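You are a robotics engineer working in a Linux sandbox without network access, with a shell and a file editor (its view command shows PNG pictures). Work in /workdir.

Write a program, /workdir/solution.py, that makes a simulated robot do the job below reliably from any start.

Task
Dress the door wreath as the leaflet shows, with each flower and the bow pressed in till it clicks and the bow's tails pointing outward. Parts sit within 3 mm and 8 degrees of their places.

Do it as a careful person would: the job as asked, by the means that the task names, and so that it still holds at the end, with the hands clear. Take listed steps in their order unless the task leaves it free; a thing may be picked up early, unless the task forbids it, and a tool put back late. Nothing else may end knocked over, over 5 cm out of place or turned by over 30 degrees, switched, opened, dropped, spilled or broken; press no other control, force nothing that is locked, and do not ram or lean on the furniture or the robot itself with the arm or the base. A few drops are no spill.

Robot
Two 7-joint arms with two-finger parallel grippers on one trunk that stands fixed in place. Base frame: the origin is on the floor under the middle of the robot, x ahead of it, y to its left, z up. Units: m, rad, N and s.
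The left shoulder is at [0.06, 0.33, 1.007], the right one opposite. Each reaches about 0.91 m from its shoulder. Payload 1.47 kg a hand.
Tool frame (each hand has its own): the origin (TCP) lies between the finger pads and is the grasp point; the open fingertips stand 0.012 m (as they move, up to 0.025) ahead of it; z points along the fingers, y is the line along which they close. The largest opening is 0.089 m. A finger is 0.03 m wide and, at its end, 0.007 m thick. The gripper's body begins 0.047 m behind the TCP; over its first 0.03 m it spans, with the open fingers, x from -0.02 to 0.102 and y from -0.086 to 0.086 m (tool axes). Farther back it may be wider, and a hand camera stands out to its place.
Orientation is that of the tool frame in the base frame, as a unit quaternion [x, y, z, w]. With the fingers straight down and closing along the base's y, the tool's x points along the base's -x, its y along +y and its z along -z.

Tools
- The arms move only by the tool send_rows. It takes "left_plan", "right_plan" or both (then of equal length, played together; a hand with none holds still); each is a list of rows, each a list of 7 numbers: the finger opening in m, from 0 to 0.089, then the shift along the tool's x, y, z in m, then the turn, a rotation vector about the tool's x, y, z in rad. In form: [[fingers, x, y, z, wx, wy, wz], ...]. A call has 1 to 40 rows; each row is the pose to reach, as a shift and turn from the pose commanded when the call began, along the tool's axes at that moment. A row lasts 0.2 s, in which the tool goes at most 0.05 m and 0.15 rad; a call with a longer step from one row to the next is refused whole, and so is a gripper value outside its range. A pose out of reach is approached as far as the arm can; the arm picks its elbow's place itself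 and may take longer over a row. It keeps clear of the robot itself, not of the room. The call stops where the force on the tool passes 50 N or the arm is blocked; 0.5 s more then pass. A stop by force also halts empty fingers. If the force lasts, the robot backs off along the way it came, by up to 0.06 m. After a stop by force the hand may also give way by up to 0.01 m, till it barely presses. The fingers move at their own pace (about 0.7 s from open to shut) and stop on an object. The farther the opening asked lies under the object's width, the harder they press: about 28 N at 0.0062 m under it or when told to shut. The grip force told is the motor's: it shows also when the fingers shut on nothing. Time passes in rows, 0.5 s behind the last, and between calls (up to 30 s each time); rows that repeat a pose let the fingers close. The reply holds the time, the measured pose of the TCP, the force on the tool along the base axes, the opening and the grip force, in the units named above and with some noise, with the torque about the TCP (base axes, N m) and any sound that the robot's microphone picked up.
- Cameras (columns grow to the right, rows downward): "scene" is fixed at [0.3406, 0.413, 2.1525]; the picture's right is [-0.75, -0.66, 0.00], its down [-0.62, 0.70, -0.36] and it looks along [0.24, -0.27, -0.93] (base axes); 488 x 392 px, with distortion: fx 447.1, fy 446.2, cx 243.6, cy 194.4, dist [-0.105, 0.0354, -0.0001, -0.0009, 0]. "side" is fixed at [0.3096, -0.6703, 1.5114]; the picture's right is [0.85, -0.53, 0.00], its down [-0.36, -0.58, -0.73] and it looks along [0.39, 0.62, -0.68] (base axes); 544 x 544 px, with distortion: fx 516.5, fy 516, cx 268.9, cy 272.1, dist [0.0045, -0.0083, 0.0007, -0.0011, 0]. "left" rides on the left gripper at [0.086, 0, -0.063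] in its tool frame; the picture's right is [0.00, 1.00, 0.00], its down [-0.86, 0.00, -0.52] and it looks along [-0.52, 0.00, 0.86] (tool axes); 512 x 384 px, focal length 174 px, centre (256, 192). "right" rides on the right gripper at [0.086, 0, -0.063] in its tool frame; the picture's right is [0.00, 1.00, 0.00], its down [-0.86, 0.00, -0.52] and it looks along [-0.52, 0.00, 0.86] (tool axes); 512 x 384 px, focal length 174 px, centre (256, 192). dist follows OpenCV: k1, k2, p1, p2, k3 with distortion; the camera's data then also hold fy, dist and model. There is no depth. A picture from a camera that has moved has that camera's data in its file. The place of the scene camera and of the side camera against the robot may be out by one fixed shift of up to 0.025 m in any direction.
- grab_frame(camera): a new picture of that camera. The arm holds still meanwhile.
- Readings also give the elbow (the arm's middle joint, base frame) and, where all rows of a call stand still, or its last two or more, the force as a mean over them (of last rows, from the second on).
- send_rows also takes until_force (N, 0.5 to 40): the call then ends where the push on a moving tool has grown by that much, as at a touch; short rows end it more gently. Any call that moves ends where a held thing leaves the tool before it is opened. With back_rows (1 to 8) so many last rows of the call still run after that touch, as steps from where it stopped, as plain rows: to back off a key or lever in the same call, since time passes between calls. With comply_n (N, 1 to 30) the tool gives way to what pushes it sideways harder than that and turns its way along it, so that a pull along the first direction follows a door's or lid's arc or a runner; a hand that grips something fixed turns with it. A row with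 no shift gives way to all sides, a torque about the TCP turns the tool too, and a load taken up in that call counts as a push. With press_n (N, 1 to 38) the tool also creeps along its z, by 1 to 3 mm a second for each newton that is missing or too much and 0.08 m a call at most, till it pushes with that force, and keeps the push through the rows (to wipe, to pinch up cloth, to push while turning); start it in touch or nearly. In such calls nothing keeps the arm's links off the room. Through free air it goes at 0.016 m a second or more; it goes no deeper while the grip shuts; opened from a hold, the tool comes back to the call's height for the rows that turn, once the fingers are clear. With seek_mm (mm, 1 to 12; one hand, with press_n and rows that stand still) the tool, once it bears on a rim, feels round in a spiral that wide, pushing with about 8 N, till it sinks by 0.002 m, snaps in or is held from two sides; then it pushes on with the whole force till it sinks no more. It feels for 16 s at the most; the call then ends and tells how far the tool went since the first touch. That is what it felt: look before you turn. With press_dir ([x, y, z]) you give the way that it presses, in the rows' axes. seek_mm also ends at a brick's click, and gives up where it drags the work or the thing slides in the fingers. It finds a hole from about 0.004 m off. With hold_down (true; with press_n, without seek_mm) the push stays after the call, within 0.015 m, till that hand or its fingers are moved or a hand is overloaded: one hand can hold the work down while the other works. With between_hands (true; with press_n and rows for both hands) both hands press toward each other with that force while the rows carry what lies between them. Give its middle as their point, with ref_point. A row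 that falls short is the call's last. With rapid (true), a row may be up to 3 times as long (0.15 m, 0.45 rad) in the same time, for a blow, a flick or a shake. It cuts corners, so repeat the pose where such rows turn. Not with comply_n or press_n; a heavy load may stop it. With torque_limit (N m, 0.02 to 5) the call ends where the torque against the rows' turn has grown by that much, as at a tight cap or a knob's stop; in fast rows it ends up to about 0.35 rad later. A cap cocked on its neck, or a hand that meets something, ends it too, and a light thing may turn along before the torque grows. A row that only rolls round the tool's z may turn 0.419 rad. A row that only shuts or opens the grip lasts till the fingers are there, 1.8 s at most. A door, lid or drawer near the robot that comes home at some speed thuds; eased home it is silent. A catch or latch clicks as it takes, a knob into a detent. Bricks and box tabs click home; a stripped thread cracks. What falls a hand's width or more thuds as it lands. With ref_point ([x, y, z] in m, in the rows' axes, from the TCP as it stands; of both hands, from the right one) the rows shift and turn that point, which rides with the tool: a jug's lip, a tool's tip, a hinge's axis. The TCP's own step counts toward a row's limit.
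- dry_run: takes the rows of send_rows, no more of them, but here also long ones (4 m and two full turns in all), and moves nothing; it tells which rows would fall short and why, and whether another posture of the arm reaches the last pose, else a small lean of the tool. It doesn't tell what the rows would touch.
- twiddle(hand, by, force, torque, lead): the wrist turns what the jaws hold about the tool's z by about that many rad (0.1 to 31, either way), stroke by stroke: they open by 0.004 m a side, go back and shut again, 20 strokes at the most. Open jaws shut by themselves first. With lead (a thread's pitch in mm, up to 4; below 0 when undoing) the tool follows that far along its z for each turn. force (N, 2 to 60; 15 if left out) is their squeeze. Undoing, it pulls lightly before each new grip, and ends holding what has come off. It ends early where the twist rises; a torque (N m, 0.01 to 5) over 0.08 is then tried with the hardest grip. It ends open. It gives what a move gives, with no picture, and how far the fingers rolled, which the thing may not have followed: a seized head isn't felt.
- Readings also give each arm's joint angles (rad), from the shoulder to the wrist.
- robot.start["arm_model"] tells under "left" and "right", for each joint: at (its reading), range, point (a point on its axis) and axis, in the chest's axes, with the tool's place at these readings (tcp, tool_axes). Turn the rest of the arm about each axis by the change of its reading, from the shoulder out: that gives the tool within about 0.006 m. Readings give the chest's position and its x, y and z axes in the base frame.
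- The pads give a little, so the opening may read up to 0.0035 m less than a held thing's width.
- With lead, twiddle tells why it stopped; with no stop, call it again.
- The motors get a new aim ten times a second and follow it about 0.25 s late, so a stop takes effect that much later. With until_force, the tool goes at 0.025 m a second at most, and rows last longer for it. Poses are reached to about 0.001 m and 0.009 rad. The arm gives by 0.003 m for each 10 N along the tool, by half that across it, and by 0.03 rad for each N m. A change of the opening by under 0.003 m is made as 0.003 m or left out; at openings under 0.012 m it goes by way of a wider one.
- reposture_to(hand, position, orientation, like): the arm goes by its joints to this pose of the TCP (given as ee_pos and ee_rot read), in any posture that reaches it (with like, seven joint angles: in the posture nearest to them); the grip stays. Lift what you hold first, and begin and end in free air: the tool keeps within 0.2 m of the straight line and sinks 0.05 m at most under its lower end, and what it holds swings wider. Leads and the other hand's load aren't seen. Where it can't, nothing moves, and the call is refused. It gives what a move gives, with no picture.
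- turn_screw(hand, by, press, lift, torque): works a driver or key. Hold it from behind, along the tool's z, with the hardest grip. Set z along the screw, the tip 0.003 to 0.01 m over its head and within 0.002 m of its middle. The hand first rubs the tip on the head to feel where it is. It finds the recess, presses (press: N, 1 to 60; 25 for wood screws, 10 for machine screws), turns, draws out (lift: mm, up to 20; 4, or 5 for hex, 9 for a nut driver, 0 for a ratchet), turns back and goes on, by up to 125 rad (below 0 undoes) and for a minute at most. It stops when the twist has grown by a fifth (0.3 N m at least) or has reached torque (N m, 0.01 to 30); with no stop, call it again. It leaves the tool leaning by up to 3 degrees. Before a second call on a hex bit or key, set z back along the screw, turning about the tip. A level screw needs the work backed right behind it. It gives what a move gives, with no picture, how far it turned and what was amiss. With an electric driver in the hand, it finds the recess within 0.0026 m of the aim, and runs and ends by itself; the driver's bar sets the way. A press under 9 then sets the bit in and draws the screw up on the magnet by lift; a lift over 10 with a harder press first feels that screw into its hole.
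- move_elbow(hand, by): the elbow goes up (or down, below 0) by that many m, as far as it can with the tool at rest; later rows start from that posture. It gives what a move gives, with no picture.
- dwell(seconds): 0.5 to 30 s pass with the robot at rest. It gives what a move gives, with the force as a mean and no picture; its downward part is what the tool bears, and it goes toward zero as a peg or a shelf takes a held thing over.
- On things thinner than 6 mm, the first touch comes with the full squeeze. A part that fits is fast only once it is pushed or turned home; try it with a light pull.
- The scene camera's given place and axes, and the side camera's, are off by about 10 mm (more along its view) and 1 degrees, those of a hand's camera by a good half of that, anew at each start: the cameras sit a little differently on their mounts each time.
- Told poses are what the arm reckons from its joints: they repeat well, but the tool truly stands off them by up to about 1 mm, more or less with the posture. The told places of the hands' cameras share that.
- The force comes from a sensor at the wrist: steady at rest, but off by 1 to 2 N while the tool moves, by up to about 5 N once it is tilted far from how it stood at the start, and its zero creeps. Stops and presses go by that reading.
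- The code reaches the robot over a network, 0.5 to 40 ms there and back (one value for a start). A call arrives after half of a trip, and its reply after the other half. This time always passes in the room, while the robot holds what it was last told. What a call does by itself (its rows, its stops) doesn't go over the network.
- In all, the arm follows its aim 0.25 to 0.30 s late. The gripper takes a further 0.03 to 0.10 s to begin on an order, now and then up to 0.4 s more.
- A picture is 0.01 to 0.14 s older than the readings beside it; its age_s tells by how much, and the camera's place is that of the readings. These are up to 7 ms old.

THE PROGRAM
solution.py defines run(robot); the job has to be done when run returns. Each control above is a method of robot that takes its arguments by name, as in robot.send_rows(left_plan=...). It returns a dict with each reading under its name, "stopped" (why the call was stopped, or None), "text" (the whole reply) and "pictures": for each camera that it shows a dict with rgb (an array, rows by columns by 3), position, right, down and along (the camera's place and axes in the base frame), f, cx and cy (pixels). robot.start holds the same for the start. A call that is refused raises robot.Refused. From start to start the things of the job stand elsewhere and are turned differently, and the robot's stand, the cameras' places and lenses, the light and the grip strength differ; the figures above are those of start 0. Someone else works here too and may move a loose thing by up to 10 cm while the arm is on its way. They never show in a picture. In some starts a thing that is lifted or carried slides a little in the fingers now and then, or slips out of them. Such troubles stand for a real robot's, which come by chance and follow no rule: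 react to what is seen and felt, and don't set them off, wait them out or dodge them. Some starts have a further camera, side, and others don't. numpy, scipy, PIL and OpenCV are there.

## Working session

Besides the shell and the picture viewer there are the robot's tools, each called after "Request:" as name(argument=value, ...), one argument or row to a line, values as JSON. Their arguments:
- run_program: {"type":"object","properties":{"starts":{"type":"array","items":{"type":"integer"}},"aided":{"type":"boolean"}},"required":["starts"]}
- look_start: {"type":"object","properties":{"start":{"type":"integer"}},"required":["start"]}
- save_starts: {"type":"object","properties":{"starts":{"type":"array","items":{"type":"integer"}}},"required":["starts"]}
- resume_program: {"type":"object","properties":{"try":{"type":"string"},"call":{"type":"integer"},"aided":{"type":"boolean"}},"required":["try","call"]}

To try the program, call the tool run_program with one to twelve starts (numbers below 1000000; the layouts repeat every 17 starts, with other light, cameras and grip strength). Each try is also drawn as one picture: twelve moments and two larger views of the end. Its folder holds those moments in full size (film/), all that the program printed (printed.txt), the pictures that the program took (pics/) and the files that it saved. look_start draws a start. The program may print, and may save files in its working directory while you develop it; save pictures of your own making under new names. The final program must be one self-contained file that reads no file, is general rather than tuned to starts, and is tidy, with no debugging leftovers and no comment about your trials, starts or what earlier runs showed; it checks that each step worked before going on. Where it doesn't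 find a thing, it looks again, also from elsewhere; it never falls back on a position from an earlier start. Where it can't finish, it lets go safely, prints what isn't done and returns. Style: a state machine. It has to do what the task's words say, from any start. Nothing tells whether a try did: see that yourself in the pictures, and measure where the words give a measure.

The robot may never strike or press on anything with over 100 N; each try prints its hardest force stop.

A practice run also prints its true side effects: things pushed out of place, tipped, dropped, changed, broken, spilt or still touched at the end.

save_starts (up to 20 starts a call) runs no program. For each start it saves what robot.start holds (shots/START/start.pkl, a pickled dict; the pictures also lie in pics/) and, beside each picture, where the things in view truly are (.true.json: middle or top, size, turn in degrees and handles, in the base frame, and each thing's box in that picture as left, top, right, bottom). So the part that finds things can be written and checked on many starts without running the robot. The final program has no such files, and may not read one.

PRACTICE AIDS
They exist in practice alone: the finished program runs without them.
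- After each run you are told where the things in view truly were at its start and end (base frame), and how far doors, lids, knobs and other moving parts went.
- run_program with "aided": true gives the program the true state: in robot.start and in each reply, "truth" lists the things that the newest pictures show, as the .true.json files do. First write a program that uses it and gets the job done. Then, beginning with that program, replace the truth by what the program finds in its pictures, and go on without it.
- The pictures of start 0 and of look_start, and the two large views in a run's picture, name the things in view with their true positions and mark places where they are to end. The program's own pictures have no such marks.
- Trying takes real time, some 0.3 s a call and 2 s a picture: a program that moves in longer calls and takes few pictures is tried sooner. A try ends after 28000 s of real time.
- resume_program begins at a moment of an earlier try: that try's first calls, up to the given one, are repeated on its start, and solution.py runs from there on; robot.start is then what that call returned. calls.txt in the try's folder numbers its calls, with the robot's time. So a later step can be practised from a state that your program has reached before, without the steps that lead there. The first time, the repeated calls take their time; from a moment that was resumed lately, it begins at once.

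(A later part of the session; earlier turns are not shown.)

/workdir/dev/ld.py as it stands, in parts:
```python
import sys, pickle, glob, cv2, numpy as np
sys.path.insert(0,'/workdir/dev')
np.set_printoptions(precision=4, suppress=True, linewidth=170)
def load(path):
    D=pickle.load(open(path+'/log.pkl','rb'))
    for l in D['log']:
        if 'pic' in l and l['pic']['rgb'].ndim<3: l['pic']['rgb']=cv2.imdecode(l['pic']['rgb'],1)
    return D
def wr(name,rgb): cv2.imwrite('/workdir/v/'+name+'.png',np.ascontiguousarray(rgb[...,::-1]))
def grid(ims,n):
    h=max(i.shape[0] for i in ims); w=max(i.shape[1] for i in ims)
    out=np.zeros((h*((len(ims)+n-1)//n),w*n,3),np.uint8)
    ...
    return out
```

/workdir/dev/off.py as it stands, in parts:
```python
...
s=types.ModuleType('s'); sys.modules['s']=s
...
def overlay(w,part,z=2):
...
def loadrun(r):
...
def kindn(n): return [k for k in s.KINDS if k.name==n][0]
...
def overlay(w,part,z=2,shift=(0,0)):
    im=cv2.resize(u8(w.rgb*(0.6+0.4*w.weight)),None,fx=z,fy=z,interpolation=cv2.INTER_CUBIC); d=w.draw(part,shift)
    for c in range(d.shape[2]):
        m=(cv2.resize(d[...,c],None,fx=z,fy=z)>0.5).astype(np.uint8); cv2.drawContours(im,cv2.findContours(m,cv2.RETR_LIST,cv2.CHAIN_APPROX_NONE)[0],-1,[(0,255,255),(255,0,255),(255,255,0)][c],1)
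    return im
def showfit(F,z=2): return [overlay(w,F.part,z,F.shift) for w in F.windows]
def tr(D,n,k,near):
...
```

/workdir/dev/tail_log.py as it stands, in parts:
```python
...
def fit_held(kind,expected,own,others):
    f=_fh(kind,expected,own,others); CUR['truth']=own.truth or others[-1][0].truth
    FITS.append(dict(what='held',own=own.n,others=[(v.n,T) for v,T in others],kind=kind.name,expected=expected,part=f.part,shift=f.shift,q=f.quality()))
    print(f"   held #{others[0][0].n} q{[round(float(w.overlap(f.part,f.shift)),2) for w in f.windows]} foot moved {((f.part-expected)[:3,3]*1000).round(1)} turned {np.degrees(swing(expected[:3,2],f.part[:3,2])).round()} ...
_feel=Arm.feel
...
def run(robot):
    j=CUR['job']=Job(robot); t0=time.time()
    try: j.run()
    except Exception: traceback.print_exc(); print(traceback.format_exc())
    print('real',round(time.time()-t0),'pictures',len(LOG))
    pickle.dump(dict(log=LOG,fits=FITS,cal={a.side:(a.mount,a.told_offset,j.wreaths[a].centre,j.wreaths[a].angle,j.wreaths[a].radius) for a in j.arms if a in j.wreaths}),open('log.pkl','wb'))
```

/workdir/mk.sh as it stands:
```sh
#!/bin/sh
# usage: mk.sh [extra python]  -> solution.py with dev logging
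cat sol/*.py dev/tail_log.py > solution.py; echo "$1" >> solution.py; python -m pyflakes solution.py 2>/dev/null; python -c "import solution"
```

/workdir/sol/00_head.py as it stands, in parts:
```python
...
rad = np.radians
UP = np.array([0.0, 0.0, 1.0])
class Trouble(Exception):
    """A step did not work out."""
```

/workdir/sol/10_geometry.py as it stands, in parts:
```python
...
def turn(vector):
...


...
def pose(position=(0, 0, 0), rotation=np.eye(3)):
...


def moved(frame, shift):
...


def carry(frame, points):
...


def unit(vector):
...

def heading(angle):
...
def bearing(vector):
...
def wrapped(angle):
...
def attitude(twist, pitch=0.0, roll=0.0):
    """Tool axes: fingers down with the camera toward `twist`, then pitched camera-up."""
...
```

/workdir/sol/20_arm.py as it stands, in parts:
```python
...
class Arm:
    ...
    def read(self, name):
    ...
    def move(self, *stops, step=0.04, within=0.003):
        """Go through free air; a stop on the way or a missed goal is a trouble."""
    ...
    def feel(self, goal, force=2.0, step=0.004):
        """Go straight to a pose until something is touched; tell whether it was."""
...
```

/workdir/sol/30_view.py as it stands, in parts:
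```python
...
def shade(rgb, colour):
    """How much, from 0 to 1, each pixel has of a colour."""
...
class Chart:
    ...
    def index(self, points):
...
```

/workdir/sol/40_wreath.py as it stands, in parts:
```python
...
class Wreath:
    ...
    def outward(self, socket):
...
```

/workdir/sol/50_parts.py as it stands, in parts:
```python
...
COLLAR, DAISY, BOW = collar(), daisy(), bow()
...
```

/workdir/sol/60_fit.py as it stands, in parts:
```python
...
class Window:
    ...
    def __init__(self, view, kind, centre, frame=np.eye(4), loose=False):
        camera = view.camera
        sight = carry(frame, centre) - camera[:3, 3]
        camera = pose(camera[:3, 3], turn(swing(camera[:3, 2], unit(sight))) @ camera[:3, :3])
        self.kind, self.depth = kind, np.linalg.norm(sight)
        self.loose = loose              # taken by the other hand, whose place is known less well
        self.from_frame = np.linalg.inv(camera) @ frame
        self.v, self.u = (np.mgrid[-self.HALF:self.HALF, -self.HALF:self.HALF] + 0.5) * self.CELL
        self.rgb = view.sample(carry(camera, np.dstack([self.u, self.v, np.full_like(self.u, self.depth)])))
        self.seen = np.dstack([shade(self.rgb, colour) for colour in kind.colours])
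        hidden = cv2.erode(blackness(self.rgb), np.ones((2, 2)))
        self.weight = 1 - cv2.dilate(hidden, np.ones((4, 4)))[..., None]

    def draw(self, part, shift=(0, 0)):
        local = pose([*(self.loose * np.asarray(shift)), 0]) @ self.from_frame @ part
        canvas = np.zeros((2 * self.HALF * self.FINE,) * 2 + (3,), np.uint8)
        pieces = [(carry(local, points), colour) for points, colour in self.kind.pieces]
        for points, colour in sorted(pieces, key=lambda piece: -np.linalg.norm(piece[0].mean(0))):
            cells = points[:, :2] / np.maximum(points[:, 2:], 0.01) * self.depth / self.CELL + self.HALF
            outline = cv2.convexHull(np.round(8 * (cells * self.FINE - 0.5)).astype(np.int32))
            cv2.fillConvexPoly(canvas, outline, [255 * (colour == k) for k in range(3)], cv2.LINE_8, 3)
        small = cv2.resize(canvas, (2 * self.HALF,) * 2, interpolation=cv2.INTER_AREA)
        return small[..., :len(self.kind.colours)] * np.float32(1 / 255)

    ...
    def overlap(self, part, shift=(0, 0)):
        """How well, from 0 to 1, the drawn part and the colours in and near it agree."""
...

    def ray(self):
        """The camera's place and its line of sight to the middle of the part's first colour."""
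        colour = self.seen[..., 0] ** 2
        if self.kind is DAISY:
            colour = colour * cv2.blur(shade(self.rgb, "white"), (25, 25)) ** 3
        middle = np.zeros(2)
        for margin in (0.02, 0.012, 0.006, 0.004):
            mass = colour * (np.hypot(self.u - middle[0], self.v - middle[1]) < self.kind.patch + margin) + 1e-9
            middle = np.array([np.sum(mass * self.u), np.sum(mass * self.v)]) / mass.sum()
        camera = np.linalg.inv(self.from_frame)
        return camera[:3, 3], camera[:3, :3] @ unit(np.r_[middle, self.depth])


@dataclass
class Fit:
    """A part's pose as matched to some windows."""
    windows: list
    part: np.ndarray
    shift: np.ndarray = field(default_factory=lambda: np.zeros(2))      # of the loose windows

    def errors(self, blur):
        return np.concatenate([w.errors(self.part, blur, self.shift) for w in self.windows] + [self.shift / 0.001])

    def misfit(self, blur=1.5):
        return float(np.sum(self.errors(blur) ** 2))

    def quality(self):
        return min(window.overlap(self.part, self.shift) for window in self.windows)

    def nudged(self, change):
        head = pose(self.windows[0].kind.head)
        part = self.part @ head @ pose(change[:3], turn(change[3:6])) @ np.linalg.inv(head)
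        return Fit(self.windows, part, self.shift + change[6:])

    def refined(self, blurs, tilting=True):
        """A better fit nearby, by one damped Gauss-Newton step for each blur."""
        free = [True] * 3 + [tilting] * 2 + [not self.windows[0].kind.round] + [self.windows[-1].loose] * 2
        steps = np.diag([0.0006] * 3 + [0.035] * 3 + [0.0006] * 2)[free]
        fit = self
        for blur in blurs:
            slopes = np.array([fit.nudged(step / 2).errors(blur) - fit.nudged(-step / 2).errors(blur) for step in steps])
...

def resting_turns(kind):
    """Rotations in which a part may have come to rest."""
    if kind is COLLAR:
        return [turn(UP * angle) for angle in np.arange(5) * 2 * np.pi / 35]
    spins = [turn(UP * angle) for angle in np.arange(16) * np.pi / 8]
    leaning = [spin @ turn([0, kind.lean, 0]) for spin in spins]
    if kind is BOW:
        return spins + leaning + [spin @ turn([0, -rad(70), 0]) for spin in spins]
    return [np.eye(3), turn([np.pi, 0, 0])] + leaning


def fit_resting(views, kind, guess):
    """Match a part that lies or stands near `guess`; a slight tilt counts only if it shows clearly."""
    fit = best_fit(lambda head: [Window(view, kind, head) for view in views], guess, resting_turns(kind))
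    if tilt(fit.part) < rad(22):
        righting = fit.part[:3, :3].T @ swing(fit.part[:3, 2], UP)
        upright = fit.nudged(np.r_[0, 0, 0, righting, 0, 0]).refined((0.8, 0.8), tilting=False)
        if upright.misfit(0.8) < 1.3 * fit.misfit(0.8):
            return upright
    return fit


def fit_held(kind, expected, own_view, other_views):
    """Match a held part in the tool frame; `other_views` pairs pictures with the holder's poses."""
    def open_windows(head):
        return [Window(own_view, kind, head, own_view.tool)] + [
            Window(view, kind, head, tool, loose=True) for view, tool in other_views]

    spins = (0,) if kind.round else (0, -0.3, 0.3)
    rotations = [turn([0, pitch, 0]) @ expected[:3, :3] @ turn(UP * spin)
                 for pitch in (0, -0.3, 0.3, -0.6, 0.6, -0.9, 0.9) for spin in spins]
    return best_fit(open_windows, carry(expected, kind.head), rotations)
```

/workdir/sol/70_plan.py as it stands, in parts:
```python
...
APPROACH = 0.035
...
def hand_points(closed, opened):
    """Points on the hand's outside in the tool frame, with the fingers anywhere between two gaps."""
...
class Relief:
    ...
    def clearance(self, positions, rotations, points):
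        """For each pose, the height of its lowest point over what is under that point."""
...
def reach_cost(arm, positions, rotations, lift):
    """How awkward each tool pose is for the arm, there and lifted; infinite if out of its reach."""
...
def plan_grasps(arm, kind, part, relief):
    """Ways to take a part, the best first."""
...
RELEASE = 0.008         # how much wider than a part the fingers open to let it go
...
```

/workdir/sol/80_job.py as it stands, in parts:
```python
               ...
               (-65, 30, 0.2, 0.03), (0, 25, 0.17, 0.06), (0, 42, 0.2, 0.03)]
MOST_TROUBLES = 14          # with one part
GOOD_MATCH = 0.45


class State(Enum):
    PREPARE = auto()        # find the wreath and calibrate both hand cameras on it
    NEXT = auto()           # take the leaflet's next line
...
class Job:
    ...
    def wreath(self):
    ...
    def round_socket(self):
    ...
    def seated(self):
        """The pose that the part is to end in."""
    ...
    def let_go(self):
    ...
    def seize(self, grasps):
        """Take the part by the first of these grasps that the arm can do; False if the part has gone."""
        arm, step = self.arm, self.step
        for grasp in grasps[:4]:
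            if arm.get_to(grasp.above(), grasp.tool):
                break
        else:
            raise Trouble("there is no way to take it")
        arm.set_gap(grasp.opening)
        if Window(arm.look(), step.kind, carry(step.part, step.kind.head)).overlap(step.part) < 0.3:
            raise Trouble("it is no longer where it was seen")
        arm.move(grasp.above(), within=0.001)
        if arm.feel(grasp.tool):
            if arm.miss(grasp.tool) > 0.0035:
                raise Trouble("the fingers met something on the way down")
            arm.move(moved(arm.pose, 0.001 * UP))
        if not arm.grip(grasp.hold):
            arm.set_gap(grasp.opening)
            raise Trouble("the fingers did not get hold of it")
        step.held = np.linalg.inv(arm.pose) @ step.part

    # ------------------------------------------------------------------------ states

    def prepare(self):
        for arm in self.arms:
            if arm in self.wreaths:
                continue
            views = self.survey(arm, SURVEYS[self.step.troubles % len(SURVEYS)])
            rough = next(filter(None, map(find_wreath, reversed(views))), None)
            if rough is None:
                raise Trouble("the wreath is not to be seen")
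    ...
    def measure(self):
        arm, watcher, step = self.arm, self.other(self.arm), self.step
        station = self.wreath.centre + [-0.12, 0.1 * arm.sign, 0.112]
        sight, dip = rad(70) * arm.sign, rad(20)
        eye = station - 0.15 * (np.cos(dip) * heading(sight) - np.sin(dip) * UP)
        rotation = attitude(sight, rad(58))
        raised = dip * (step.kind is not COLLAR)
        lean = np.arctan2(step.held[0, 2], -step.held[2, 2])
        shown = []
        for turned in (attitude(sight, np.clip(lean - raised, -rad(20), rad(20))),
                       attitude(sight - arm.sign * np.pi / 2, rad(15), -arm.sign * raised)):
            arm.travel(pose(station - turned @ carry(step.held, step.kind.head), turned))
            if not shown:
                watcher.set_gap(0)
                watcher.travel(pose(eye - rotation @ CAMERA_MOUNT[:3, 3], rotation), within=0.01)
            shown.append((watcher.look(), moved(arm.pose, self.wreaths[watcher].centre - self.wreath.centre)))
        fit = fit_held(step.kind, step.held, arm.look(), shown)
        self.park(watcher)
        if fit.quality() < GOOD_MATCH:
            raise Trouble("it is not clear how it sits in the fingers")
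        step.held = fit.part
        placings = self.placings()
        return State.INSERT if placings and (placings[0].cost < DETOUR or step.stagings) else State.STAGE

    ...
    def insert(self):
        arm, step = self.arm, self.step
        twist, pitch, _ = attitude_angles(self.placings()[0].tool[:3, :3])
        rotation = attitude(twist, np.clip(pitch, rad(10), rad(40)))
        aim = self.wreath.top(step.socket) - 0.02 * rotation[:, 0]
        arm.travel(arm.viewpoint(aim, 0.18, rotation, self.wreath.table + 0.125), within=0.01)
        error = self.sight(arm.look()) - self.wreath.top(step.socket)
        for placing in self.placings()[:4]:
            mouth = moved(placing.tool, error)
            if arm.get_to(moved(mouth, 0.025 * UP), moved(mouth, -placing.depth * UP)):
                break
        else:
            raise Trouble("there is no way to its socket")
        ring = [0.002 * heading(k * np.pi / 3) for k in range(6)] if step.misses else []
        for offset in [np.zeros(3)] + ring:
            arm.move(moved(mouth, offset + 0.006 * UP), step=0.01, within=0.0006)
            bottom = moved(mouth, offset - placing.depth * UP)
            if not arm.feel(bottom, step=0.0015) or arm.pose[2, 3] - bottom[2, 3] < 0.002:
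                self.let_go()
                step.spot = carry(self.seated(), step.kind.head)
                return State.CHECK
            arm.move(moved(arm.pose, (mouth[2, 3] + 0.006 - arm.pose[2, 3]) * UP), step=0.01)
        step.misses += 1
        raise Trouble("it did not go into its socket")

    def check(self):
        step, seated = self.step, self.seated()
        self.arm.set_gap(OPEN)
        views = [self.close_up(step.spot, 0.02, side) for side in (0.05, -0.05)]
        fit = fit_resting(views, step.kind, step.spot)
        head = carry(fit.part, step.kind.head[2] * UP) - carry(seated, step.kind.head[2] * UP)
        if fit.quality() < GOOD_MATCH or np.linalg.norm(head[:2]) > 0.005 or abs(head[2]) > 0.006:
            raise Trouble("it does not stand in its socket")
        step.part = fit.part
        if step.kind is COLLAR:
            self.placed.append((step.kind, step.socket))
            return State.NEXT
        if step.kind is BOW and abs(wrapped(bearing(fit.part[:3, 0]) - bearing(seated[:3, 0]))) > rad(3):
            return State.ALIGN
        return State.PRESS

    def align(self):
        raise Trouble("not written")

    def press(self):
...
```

View /workdir/v/a.png

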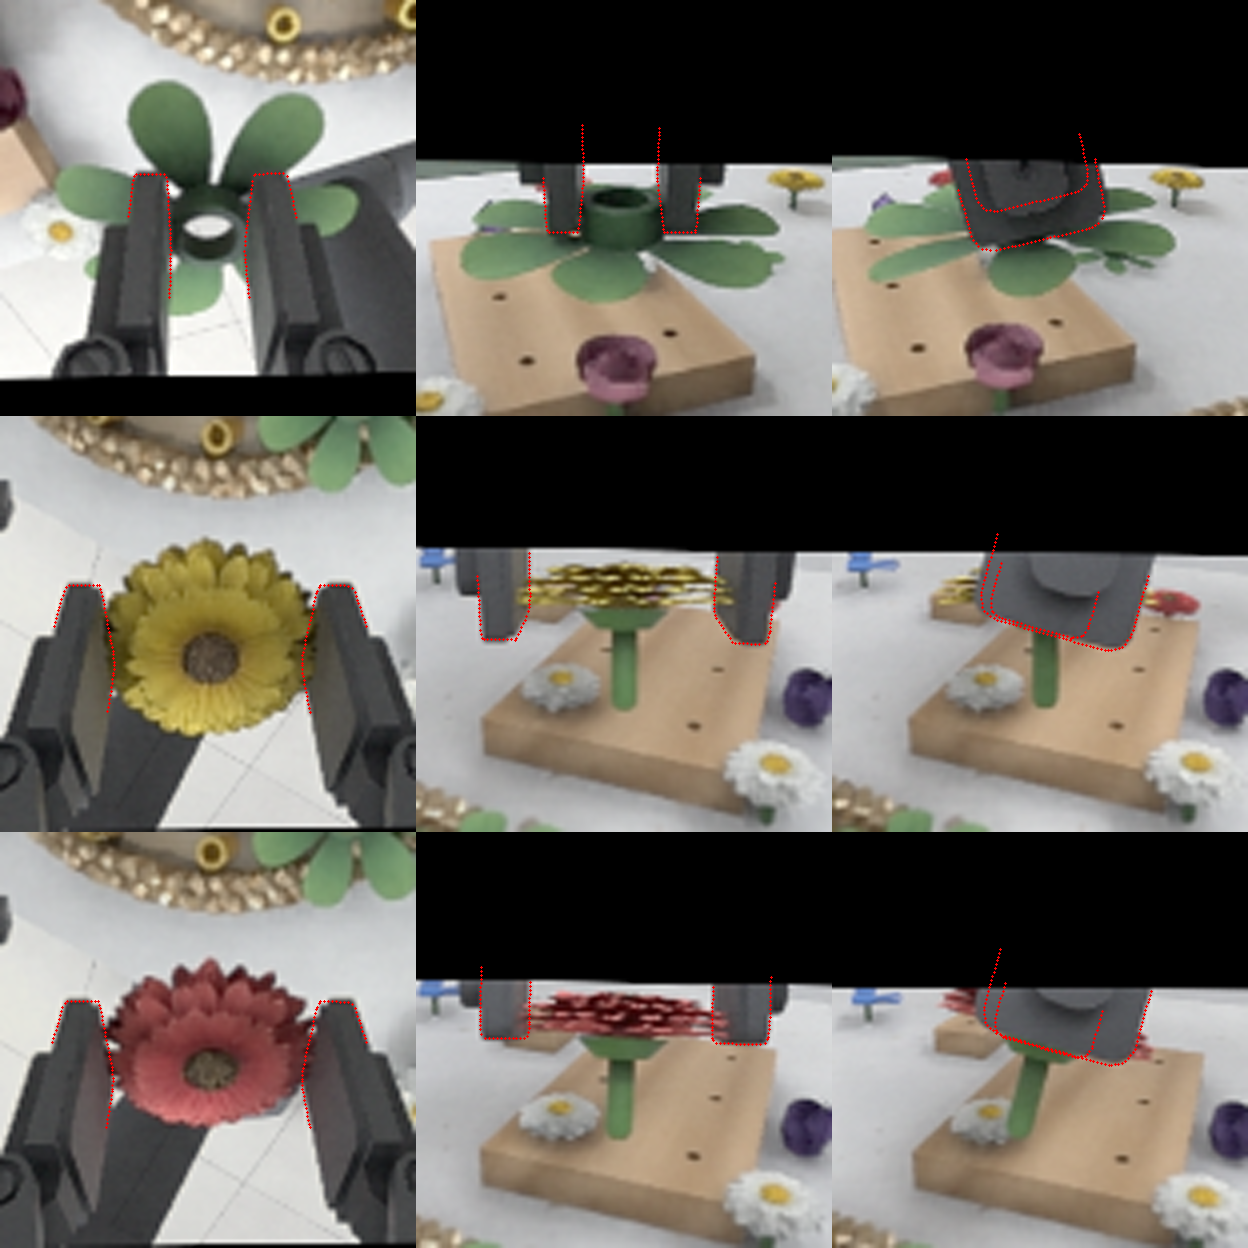

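```bash
cd /workdir; python - <<'E'
p='sol/60_fit.py'; t=open(p).read()
def rep(a,b):
    global t
    assert a in t, a
    t=t.replace(a,b)
rep('''        self.weight = 1 - cv2.dilate(hidden, np.ones((4, 4)))[..., None]
''','''        self.weight = 1 - cv2.dilate(hidden, np.ones((4, 4)))[..., None]
        self.stem_only = loose and kind.round       # petals seen edge-on have no clear outline
        if self.stem_only:
            self.weight = self.weight * np.float32([0, 1])
''')
rep("pose([*(self.loose * np.asarray(shift)), 0])","pose([*shift, 0])")
a=t.index("    def ray(self):"); b=t.index("def resting_turns")
t=t[:a]+'''    def ray(self):
        """A point of the part, with the camera's place and the plane square to its sight of that point."""
        point, patch = (0.016 * UP, 0.016) if self.stem_only else (self.kind.head, self.kind.patch)
        colour = self.seen[..., int(self.stem_only)] ** 2
        if self.kind is DAISY and not self.stem_only:
            colour = colour * cv2.blur(shade(self.rgb, "white"), (25, 25)) ** 3
        middle = np.zeros(2)
        for margin in (0.02, 0.012, 0.006, 0.004):
            mass = colour * (np.hypot(self.u - middle[0], self.v - middle[1]) < patch + margin) + 1e-9
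            middle = np.array([np.sum(mass * self.u), np.sum(mass * self.v)]) / mass.sum()
        camera = np.linalg.inv(self.from_frame)
        line = camera[:3, :3] @ unit(np.r_[middle, self.depth])
        return point, camera[:3, 3], np.eye(3) - np.outer(line, line)


class Fit:
    """A part's pose as matched to some windows, each loose one with a shift of its own."""

    def __init__(self, windows, part, shifts=None):
        self.windows, self.part, self.kind = windows, part, windows[0].kind
        self.shifts = np.zeros((len(windows), 2)) if shifts is None else shifts

    def errors(self, blur):
        return np.concatenate([window.errors(self.part, blur, shift) for window, shift in zip(self.windows, self.shifts)]
                              + [self.shifts.ravel() / 0.001])

    def misfit(self, blur=1.5):
        return float(np.sum(self.errors(blur) ** 2))

    def quality(self):
        return min(window.overlap(self.part, shift) for window, shift in zip(self.windows, self.shifts))

    def nudged(self, shift=(0, 0, 0), spin=(0, 0, 0), shifts=0):
        """The fit with the part moved along, and turned about, its own axes at its head."""
        head = pose(self.kind.head)
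        part = self.part @ head @ pose(shift, turn(spin)) @ np.linalg.inv(head)
        return Fit(self.windows, part, self.shifts + shifts)

    def refined(self, blurs, tilting=True):
        """A better fit nearby, by one damped Gauss-Newton step for each blur."""
        def tried(change):
            return fit.nudged(change[:3], change[3:6], change[6:].reshape(-1, 2))

        free = [True] * 3 + [tilting] * 2 + [not self.kind.round] + [w.loose for w in self.windows for _ in "uv"]
        steps = np.diag([0.0006] * 3 + [0.035] * 3 + [0.0006] * self.shifts.size)[free]
        fit = self
        for blur in blurs:
            slopes = np.array([tried(step / 2).errors(blur) - tried(-step / 2).errors(blur) for step in steps])
            change = np.linalg.solve(slopes @ slopes.T + 0.01 * np.eye(len(steps)), -slopes @ fit.errors(blur))
            change *= 8 / max(8, np.abs(change).max())
            fit = min((tried(share * change @ steps) for share in (0, 0.5, 1, 2)), key=lambda f: f.misfit(blur))
        return fit


def best_fit(open_windows, kind, guess, rotations):
    """Match a part whose head is near `guess`, starting from the likeliest of these rotations."""
    def at_guess(rotation):
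        return pose(guess - rotation @ kind.head, rotation)

    def on_rays(rotation):
        pulls = [(eye - rotation @ point, plane) for point, eye, plane in rays]
        pulls.append((at_guess(rotation)[:3, 3], 0.01 * np.eye(3)))
        return pose(np.linalg.solve(sum(plane for _, plane in pulls), sum(plane @ foot for foot, plane in pulls)), rotation)

    rays = [window.ray() for window in open_windows(guess)]
    windows = open_windows(carry(on_rays(rotations[0]), kind.head))
    trials = [Fit(windows, place(rotation)) for place in (on_rays, at_guess) for rotation in rotations]
    trials = sorted(trials, key=lambda trial: trial.misfit(2.5))[:3] + trials[:1]
    return min((trial.refined((2.5, 2.5, 1.5)) for trial in trials), key=Fit.misfit).refined((1.5, 0.8, 0.8, 0.8))


'''+t[b:]
rep("for view in views], guess, resting_turns(kind))","for view in views], kind, guess, resting_turns(kind))")
rep("fit.nudged(np.r_[0, 0, 0, righting, 0, 0])","fit.nudged(spin=righting)")
rep('''    return best_fit(open_windows, carry(expected, kind.head), rotations)
''','''    fit = best_fit(open_windows, kind, carry(expected, kind.head), rotations)
    # The holder's own camera cannot tell the distance well: take the one that needs the least shifts.
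    sight = fit.windows[0].from_frame[2, :3]
    across = np.array([window.from_frame[:2, :3] @ sight for window in fit.windows])
    slide = np.sum(across * fit.shifts) / np.sum(across ** 2)
    return Fit(fit.windows, moved(fit.part, slide * sight), fit.shifts - slide * across)
''')
open(p,'w').write(t)

p='sol/80_job.py'; t=open(p).read()
rep("0.1 * arm.sign, 0.112]","0.1 * arm.sign, 0.118]")
rep("sight, dip = rad(70) * arm.sign, rad(20)","sight, dip = rad(70) * arm.sign, rad(22)")
rep("attitude(sight, rad(58))","attitude(sight, rad(61))")
a=t.index("        ring = [0.002 *"); b=t.index("    def check(self):")
t=t[:a]+'''        for offset in TAPS[:len(TAPS) if step.misses else 7]:
            if self.lower(moved(mouth, offset), placing.depth):
                self.let_go()
                step.spot = carry(self.seated(), step.kind.head)
                return State.CHECK
        step.misses += 1
        raise Trouble("it did not go into its socket")

'''+t[b:]
rep('''    # ------------------------------------------------------------------------ states
''','''    def lower(self, mouth, depth):
        """Try the held part in its socket from this pose; tell whether it went in, else lift it off."""
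        arm = self.arm
        arm.move(moved(mouth, 0.005 * UP), step=0.01, within=0.0007)
        free = np.array(arm.read("contact_force"))
        for _ in range(4):
            touched = arm.feel(moved(mouth, -depth * UP), force=3, step=0.0015)
            sunk = mouth[2, 3] - arm.pose[2, 3]
            if not touched or sunk > depth - 0.0015:
                return True
            push = (arm.read("contact_force") - free) * [1, 1, 0]
            if sunk < 0 or np.linalg.norm(push) < 0.6:
                break
            mouth = moved(mouth, 0.0008 * unit(push))       # it binds: give way
        arm.move(moved(arm.pose, (sunk + 0.005) * UP), step=0.01)
        return False

    # ------------------------------------------------------------------------ states
''')
rep('''MOST_TROUBLES''','''MOST_TROUBLES''')
rep('''GOOD_MATCH = 0.45
''','''GOOD_MATCH = 0.45
# Where to try a part round the measured place of its socket.
TAPS = [np.zeros(3)] + [radius * heading(k * 2 * np.pi / count)
                        for radius, count in ((0.0014, 6), (0.0028, 10)) for k in range(count)]
''')
rep('''        raise Trouble("not written")
''','''        arm, step = self.arm, self.step
        relief, stem = self.round_socket(), pose(step.part[:3, 3])
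        error = wrapped(self.wreath.outward(step.socket) - bearing(step.part[:3, 0]))
        turns = np.array([stem @ pose(rotation=turn(UP * angle)) @ np.linalg.inv(stem) for angle in np.linspace(0, error, 13)])

        def cost(grasp):
            tools = turns @ grasp.tool
            positions, rotations = tools[:, :3, 3], tools[:, :3, :3]
            points = hand_points(grasp.hold.width, grasp.hold.width + RELEASE)
            blocked = relief.clearance(positions, rotations, points).min() < 0.001
            return np.inf if blocked else grasp.cost + reach_cost(arm, positions, rotations, APPROACH).max()

        ranked = sorted(((cost(grasp), grasp) for grasp in plan_grasps(arm, BOW, step.part, relief)), key=lambda entry: entry[0])
        self.seize([grasp for cost, grasp in ranked if np.isfinite(cost)])
        arm.move(*(turns @ arm.pose))
        self.let_go()
        return State.CHECK
''')
open(p,'w').write(t)

p='dev/tail_log.py'; t=open(p).read()
rep("shift=f.shift","shift=f.shifts")
rep("w.overlap(f.part,f.shift)),2) for w in f.windows]","w.overlap(f.part,sh)),2) for w,sh in zip(f.windows,f.shifts)]")
rep("(f.shift*1000).round(1)","(f.shifts[1:].ravel()*1000).round(1)")
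open(p,'w').write(t)
p='dev/off.py'; t=open(p).read()
rep("overlay(w,F.part,z,F.shift) for w in F.windows","overlay(w,F.part,z,sh) for w,sh in zip(F.windows,F.shifts)")
rep("(0.6+0.4*w.weight)),None,fx=z,fy=z,interpolation=cv2.INTER_CUBIC); d=w.draw(part,shift)","(0.6+0.4*w.weight[...,-1:])),None,fx=z,fy=z,interpolation=cv2.INTER_CUBIC); d=w.draw(part,shift)")
open(p,'w').write(t)
E
cat > dev/v4.py <<'E'
from off import *
import time
D=loadrun(sys.argv[1]); H=[f for f in D['fits'] if f['what']=='held']; ims=[]
for i,f in enumerate(H):
    k=kindn(f['kind']); own=D['V'][f['own']]; t0=time.time()
    F=s.fit_held(k,f['expected'],own,[(D['V'][n],T) for n,T in f['others']]); c=s.carry(F.part,[0,0,k.height/2])
    o=[]
    for n,T in f['others']:
        T=s.moved(T,D['w'][own.arm.side].centre-D['w'][D['V'][n].arm.side].centre)
        t=tr(D,n,k,s.carry(T,c))
        o.append((s.carry(np.linalg.inv(T),t['centre'])*1000).round(1) if t else None)
    print(own.arm.side[0],k.name[:6],'fit centre',(c*1000).round(1),'foot',(F.part[:3,3]*1000).round(1),'truth',*o,'q',round(F.quality(),2),(F.shifts[1:].ravel()*1000).round(1),round(time.time()-t0,1))
    if i in (2,6,11): ims+=showfit(F,4)
wr('a',grid(ims,3))
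E
python dev/v4.py 012_start0; grep -n "" runs/012_start0/calls.txt | sed -n '200,215p'
```

```text
l collar fit centre [-6.5  0.6 24.5] foot [-7.4  0.6 29.5] truth [-6.2 -0.5 24.4] [-5.8 -0.2 25.1] q 0.71 [-1.4  0.1 -0.2 -0.2] 1.0
l collar fit centre [-0.5  0.5 23.2] foot [-0.6  0.5 28.2] truth [ 0.3  0.4 23.6] [-0.1 -0.1 23.3] q 0.69 [-0.6 -0.3  0.2  0.4] 1.1
r collar fit centre [-12.5   0.2  24.8] foot [-14.2   0.2  29.5] truth [-12.6   0.1  24.6] [-11.6  -0.5  25.1] q 0.77 [-0.9 -0.  -1.   0.6] 1.0
r collar fit centre [-12.4   0.1  24.6] foot [-14.1   0.1  29.3] truth [-12.9   0.4  24.5] [-12.4  -0.6  24.9] q 0.78 [-0.8 -0.1 -1.1  0.8] 1.0
r collar fit centre [-12.5   0.1  24.4] foot [-14.3   0.2  29.1] truth [-12.5   0.6  24.9] [-12.   -0.7  24.6] q 0.77 [-0.8 -0.1 -0.9  0.7] 1.0
r collar fit centre [-0.6 -0.2 24.6] foot [-0.7 -0.2 29.6] truth [-0.2  0.1 24.4] [-0.3 -0.7 23.8] q 0.76 [ 0.2  0.  -0.7  0.3] 1.0
r yellow fit centre [-3.   0.3 24.4] foot [-7.4  0.3 41.8] truth [-3.2  0.8 24.8] [-2.1 -0.5 24.9] q 0.88 [-0.2  0.3 -0.7  0.1] 0.8
r yellow fit centre [-2.6  0.2 24.5] foot [-6.5  0.2 42. ] truth [-3.2  0.1 24.7] [-1.8 -0.7 25.1] q 0.89 [-0.1  0.2 -0.6  0.2] 1.0
r yellow fit centre [-3.   0.3 25. ] foot [-7.   0.3 42.5] truth [-3.1 -0.1 25.5] [-2.5 -0.6 25.2] q 0.87 [-0.3  0.3 -0.7  0.1] 1.0
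r yellow fit centre [-3.   0.2 24.8] foot [-7.  -0.1 42.4] truth [-2.9  0.7 25.2] [-2.4 -0.6 25.7] q 0.9 [-0.1  0.5 -0.9  0. ] 1.0
r red ge fit centre [-1.6 -0.  28.1] foot [-1.4 -0.4 46.1] truth [-1.7 -0.4 28.9] [-0.8 -1.2 29.4] q 0.87 [-0.4  0.5 -1.2  0.3] 0.9
r red ge fit centre [-1.8  0.1 28.4] foot [-1.9 -0.4 46.4] truth [-0.6  0.4 29.3] [-1.4 -0.6 29.1] q 0.87 [-0.6  0.6 -1.1  0.2] 0.9
200:200 236.7 s dry_run
201:201 240.4 s send_rows
202:202 240.4 s grab_frame
203:203 240.4 s grab_frame
204:204 241.3 s dry_run
205:205 245.1 s send_rows
206:206 245.1 s dry_run
207:207 247.0 s send_rows
208:208 247.0 s grab_frame
209:209 247.1 s dry_run
210:210 249.0 s send_rows
211:211 250.4 s send_rows
212:212 251.5 s send_rows
213:213 252.6 s send_rows
214:214 254.3 s send_rows
215:215 255.4 s send_rows
```

```bash
cd /workdir; df -h . | tail -1; du -sh runs/012_start0
python - <<'E'
p='/workdir/dev/tail_log.py'; t=open(p).read()
t=t.replace("    print('real',","    print(' '*1500)\n    print('real',")
open(p,'w').write(t)
E
./mk.sh ""
```

```text
/dev/vda        252G  2.2G   79G   3% /
69M	runs/012_start0
```

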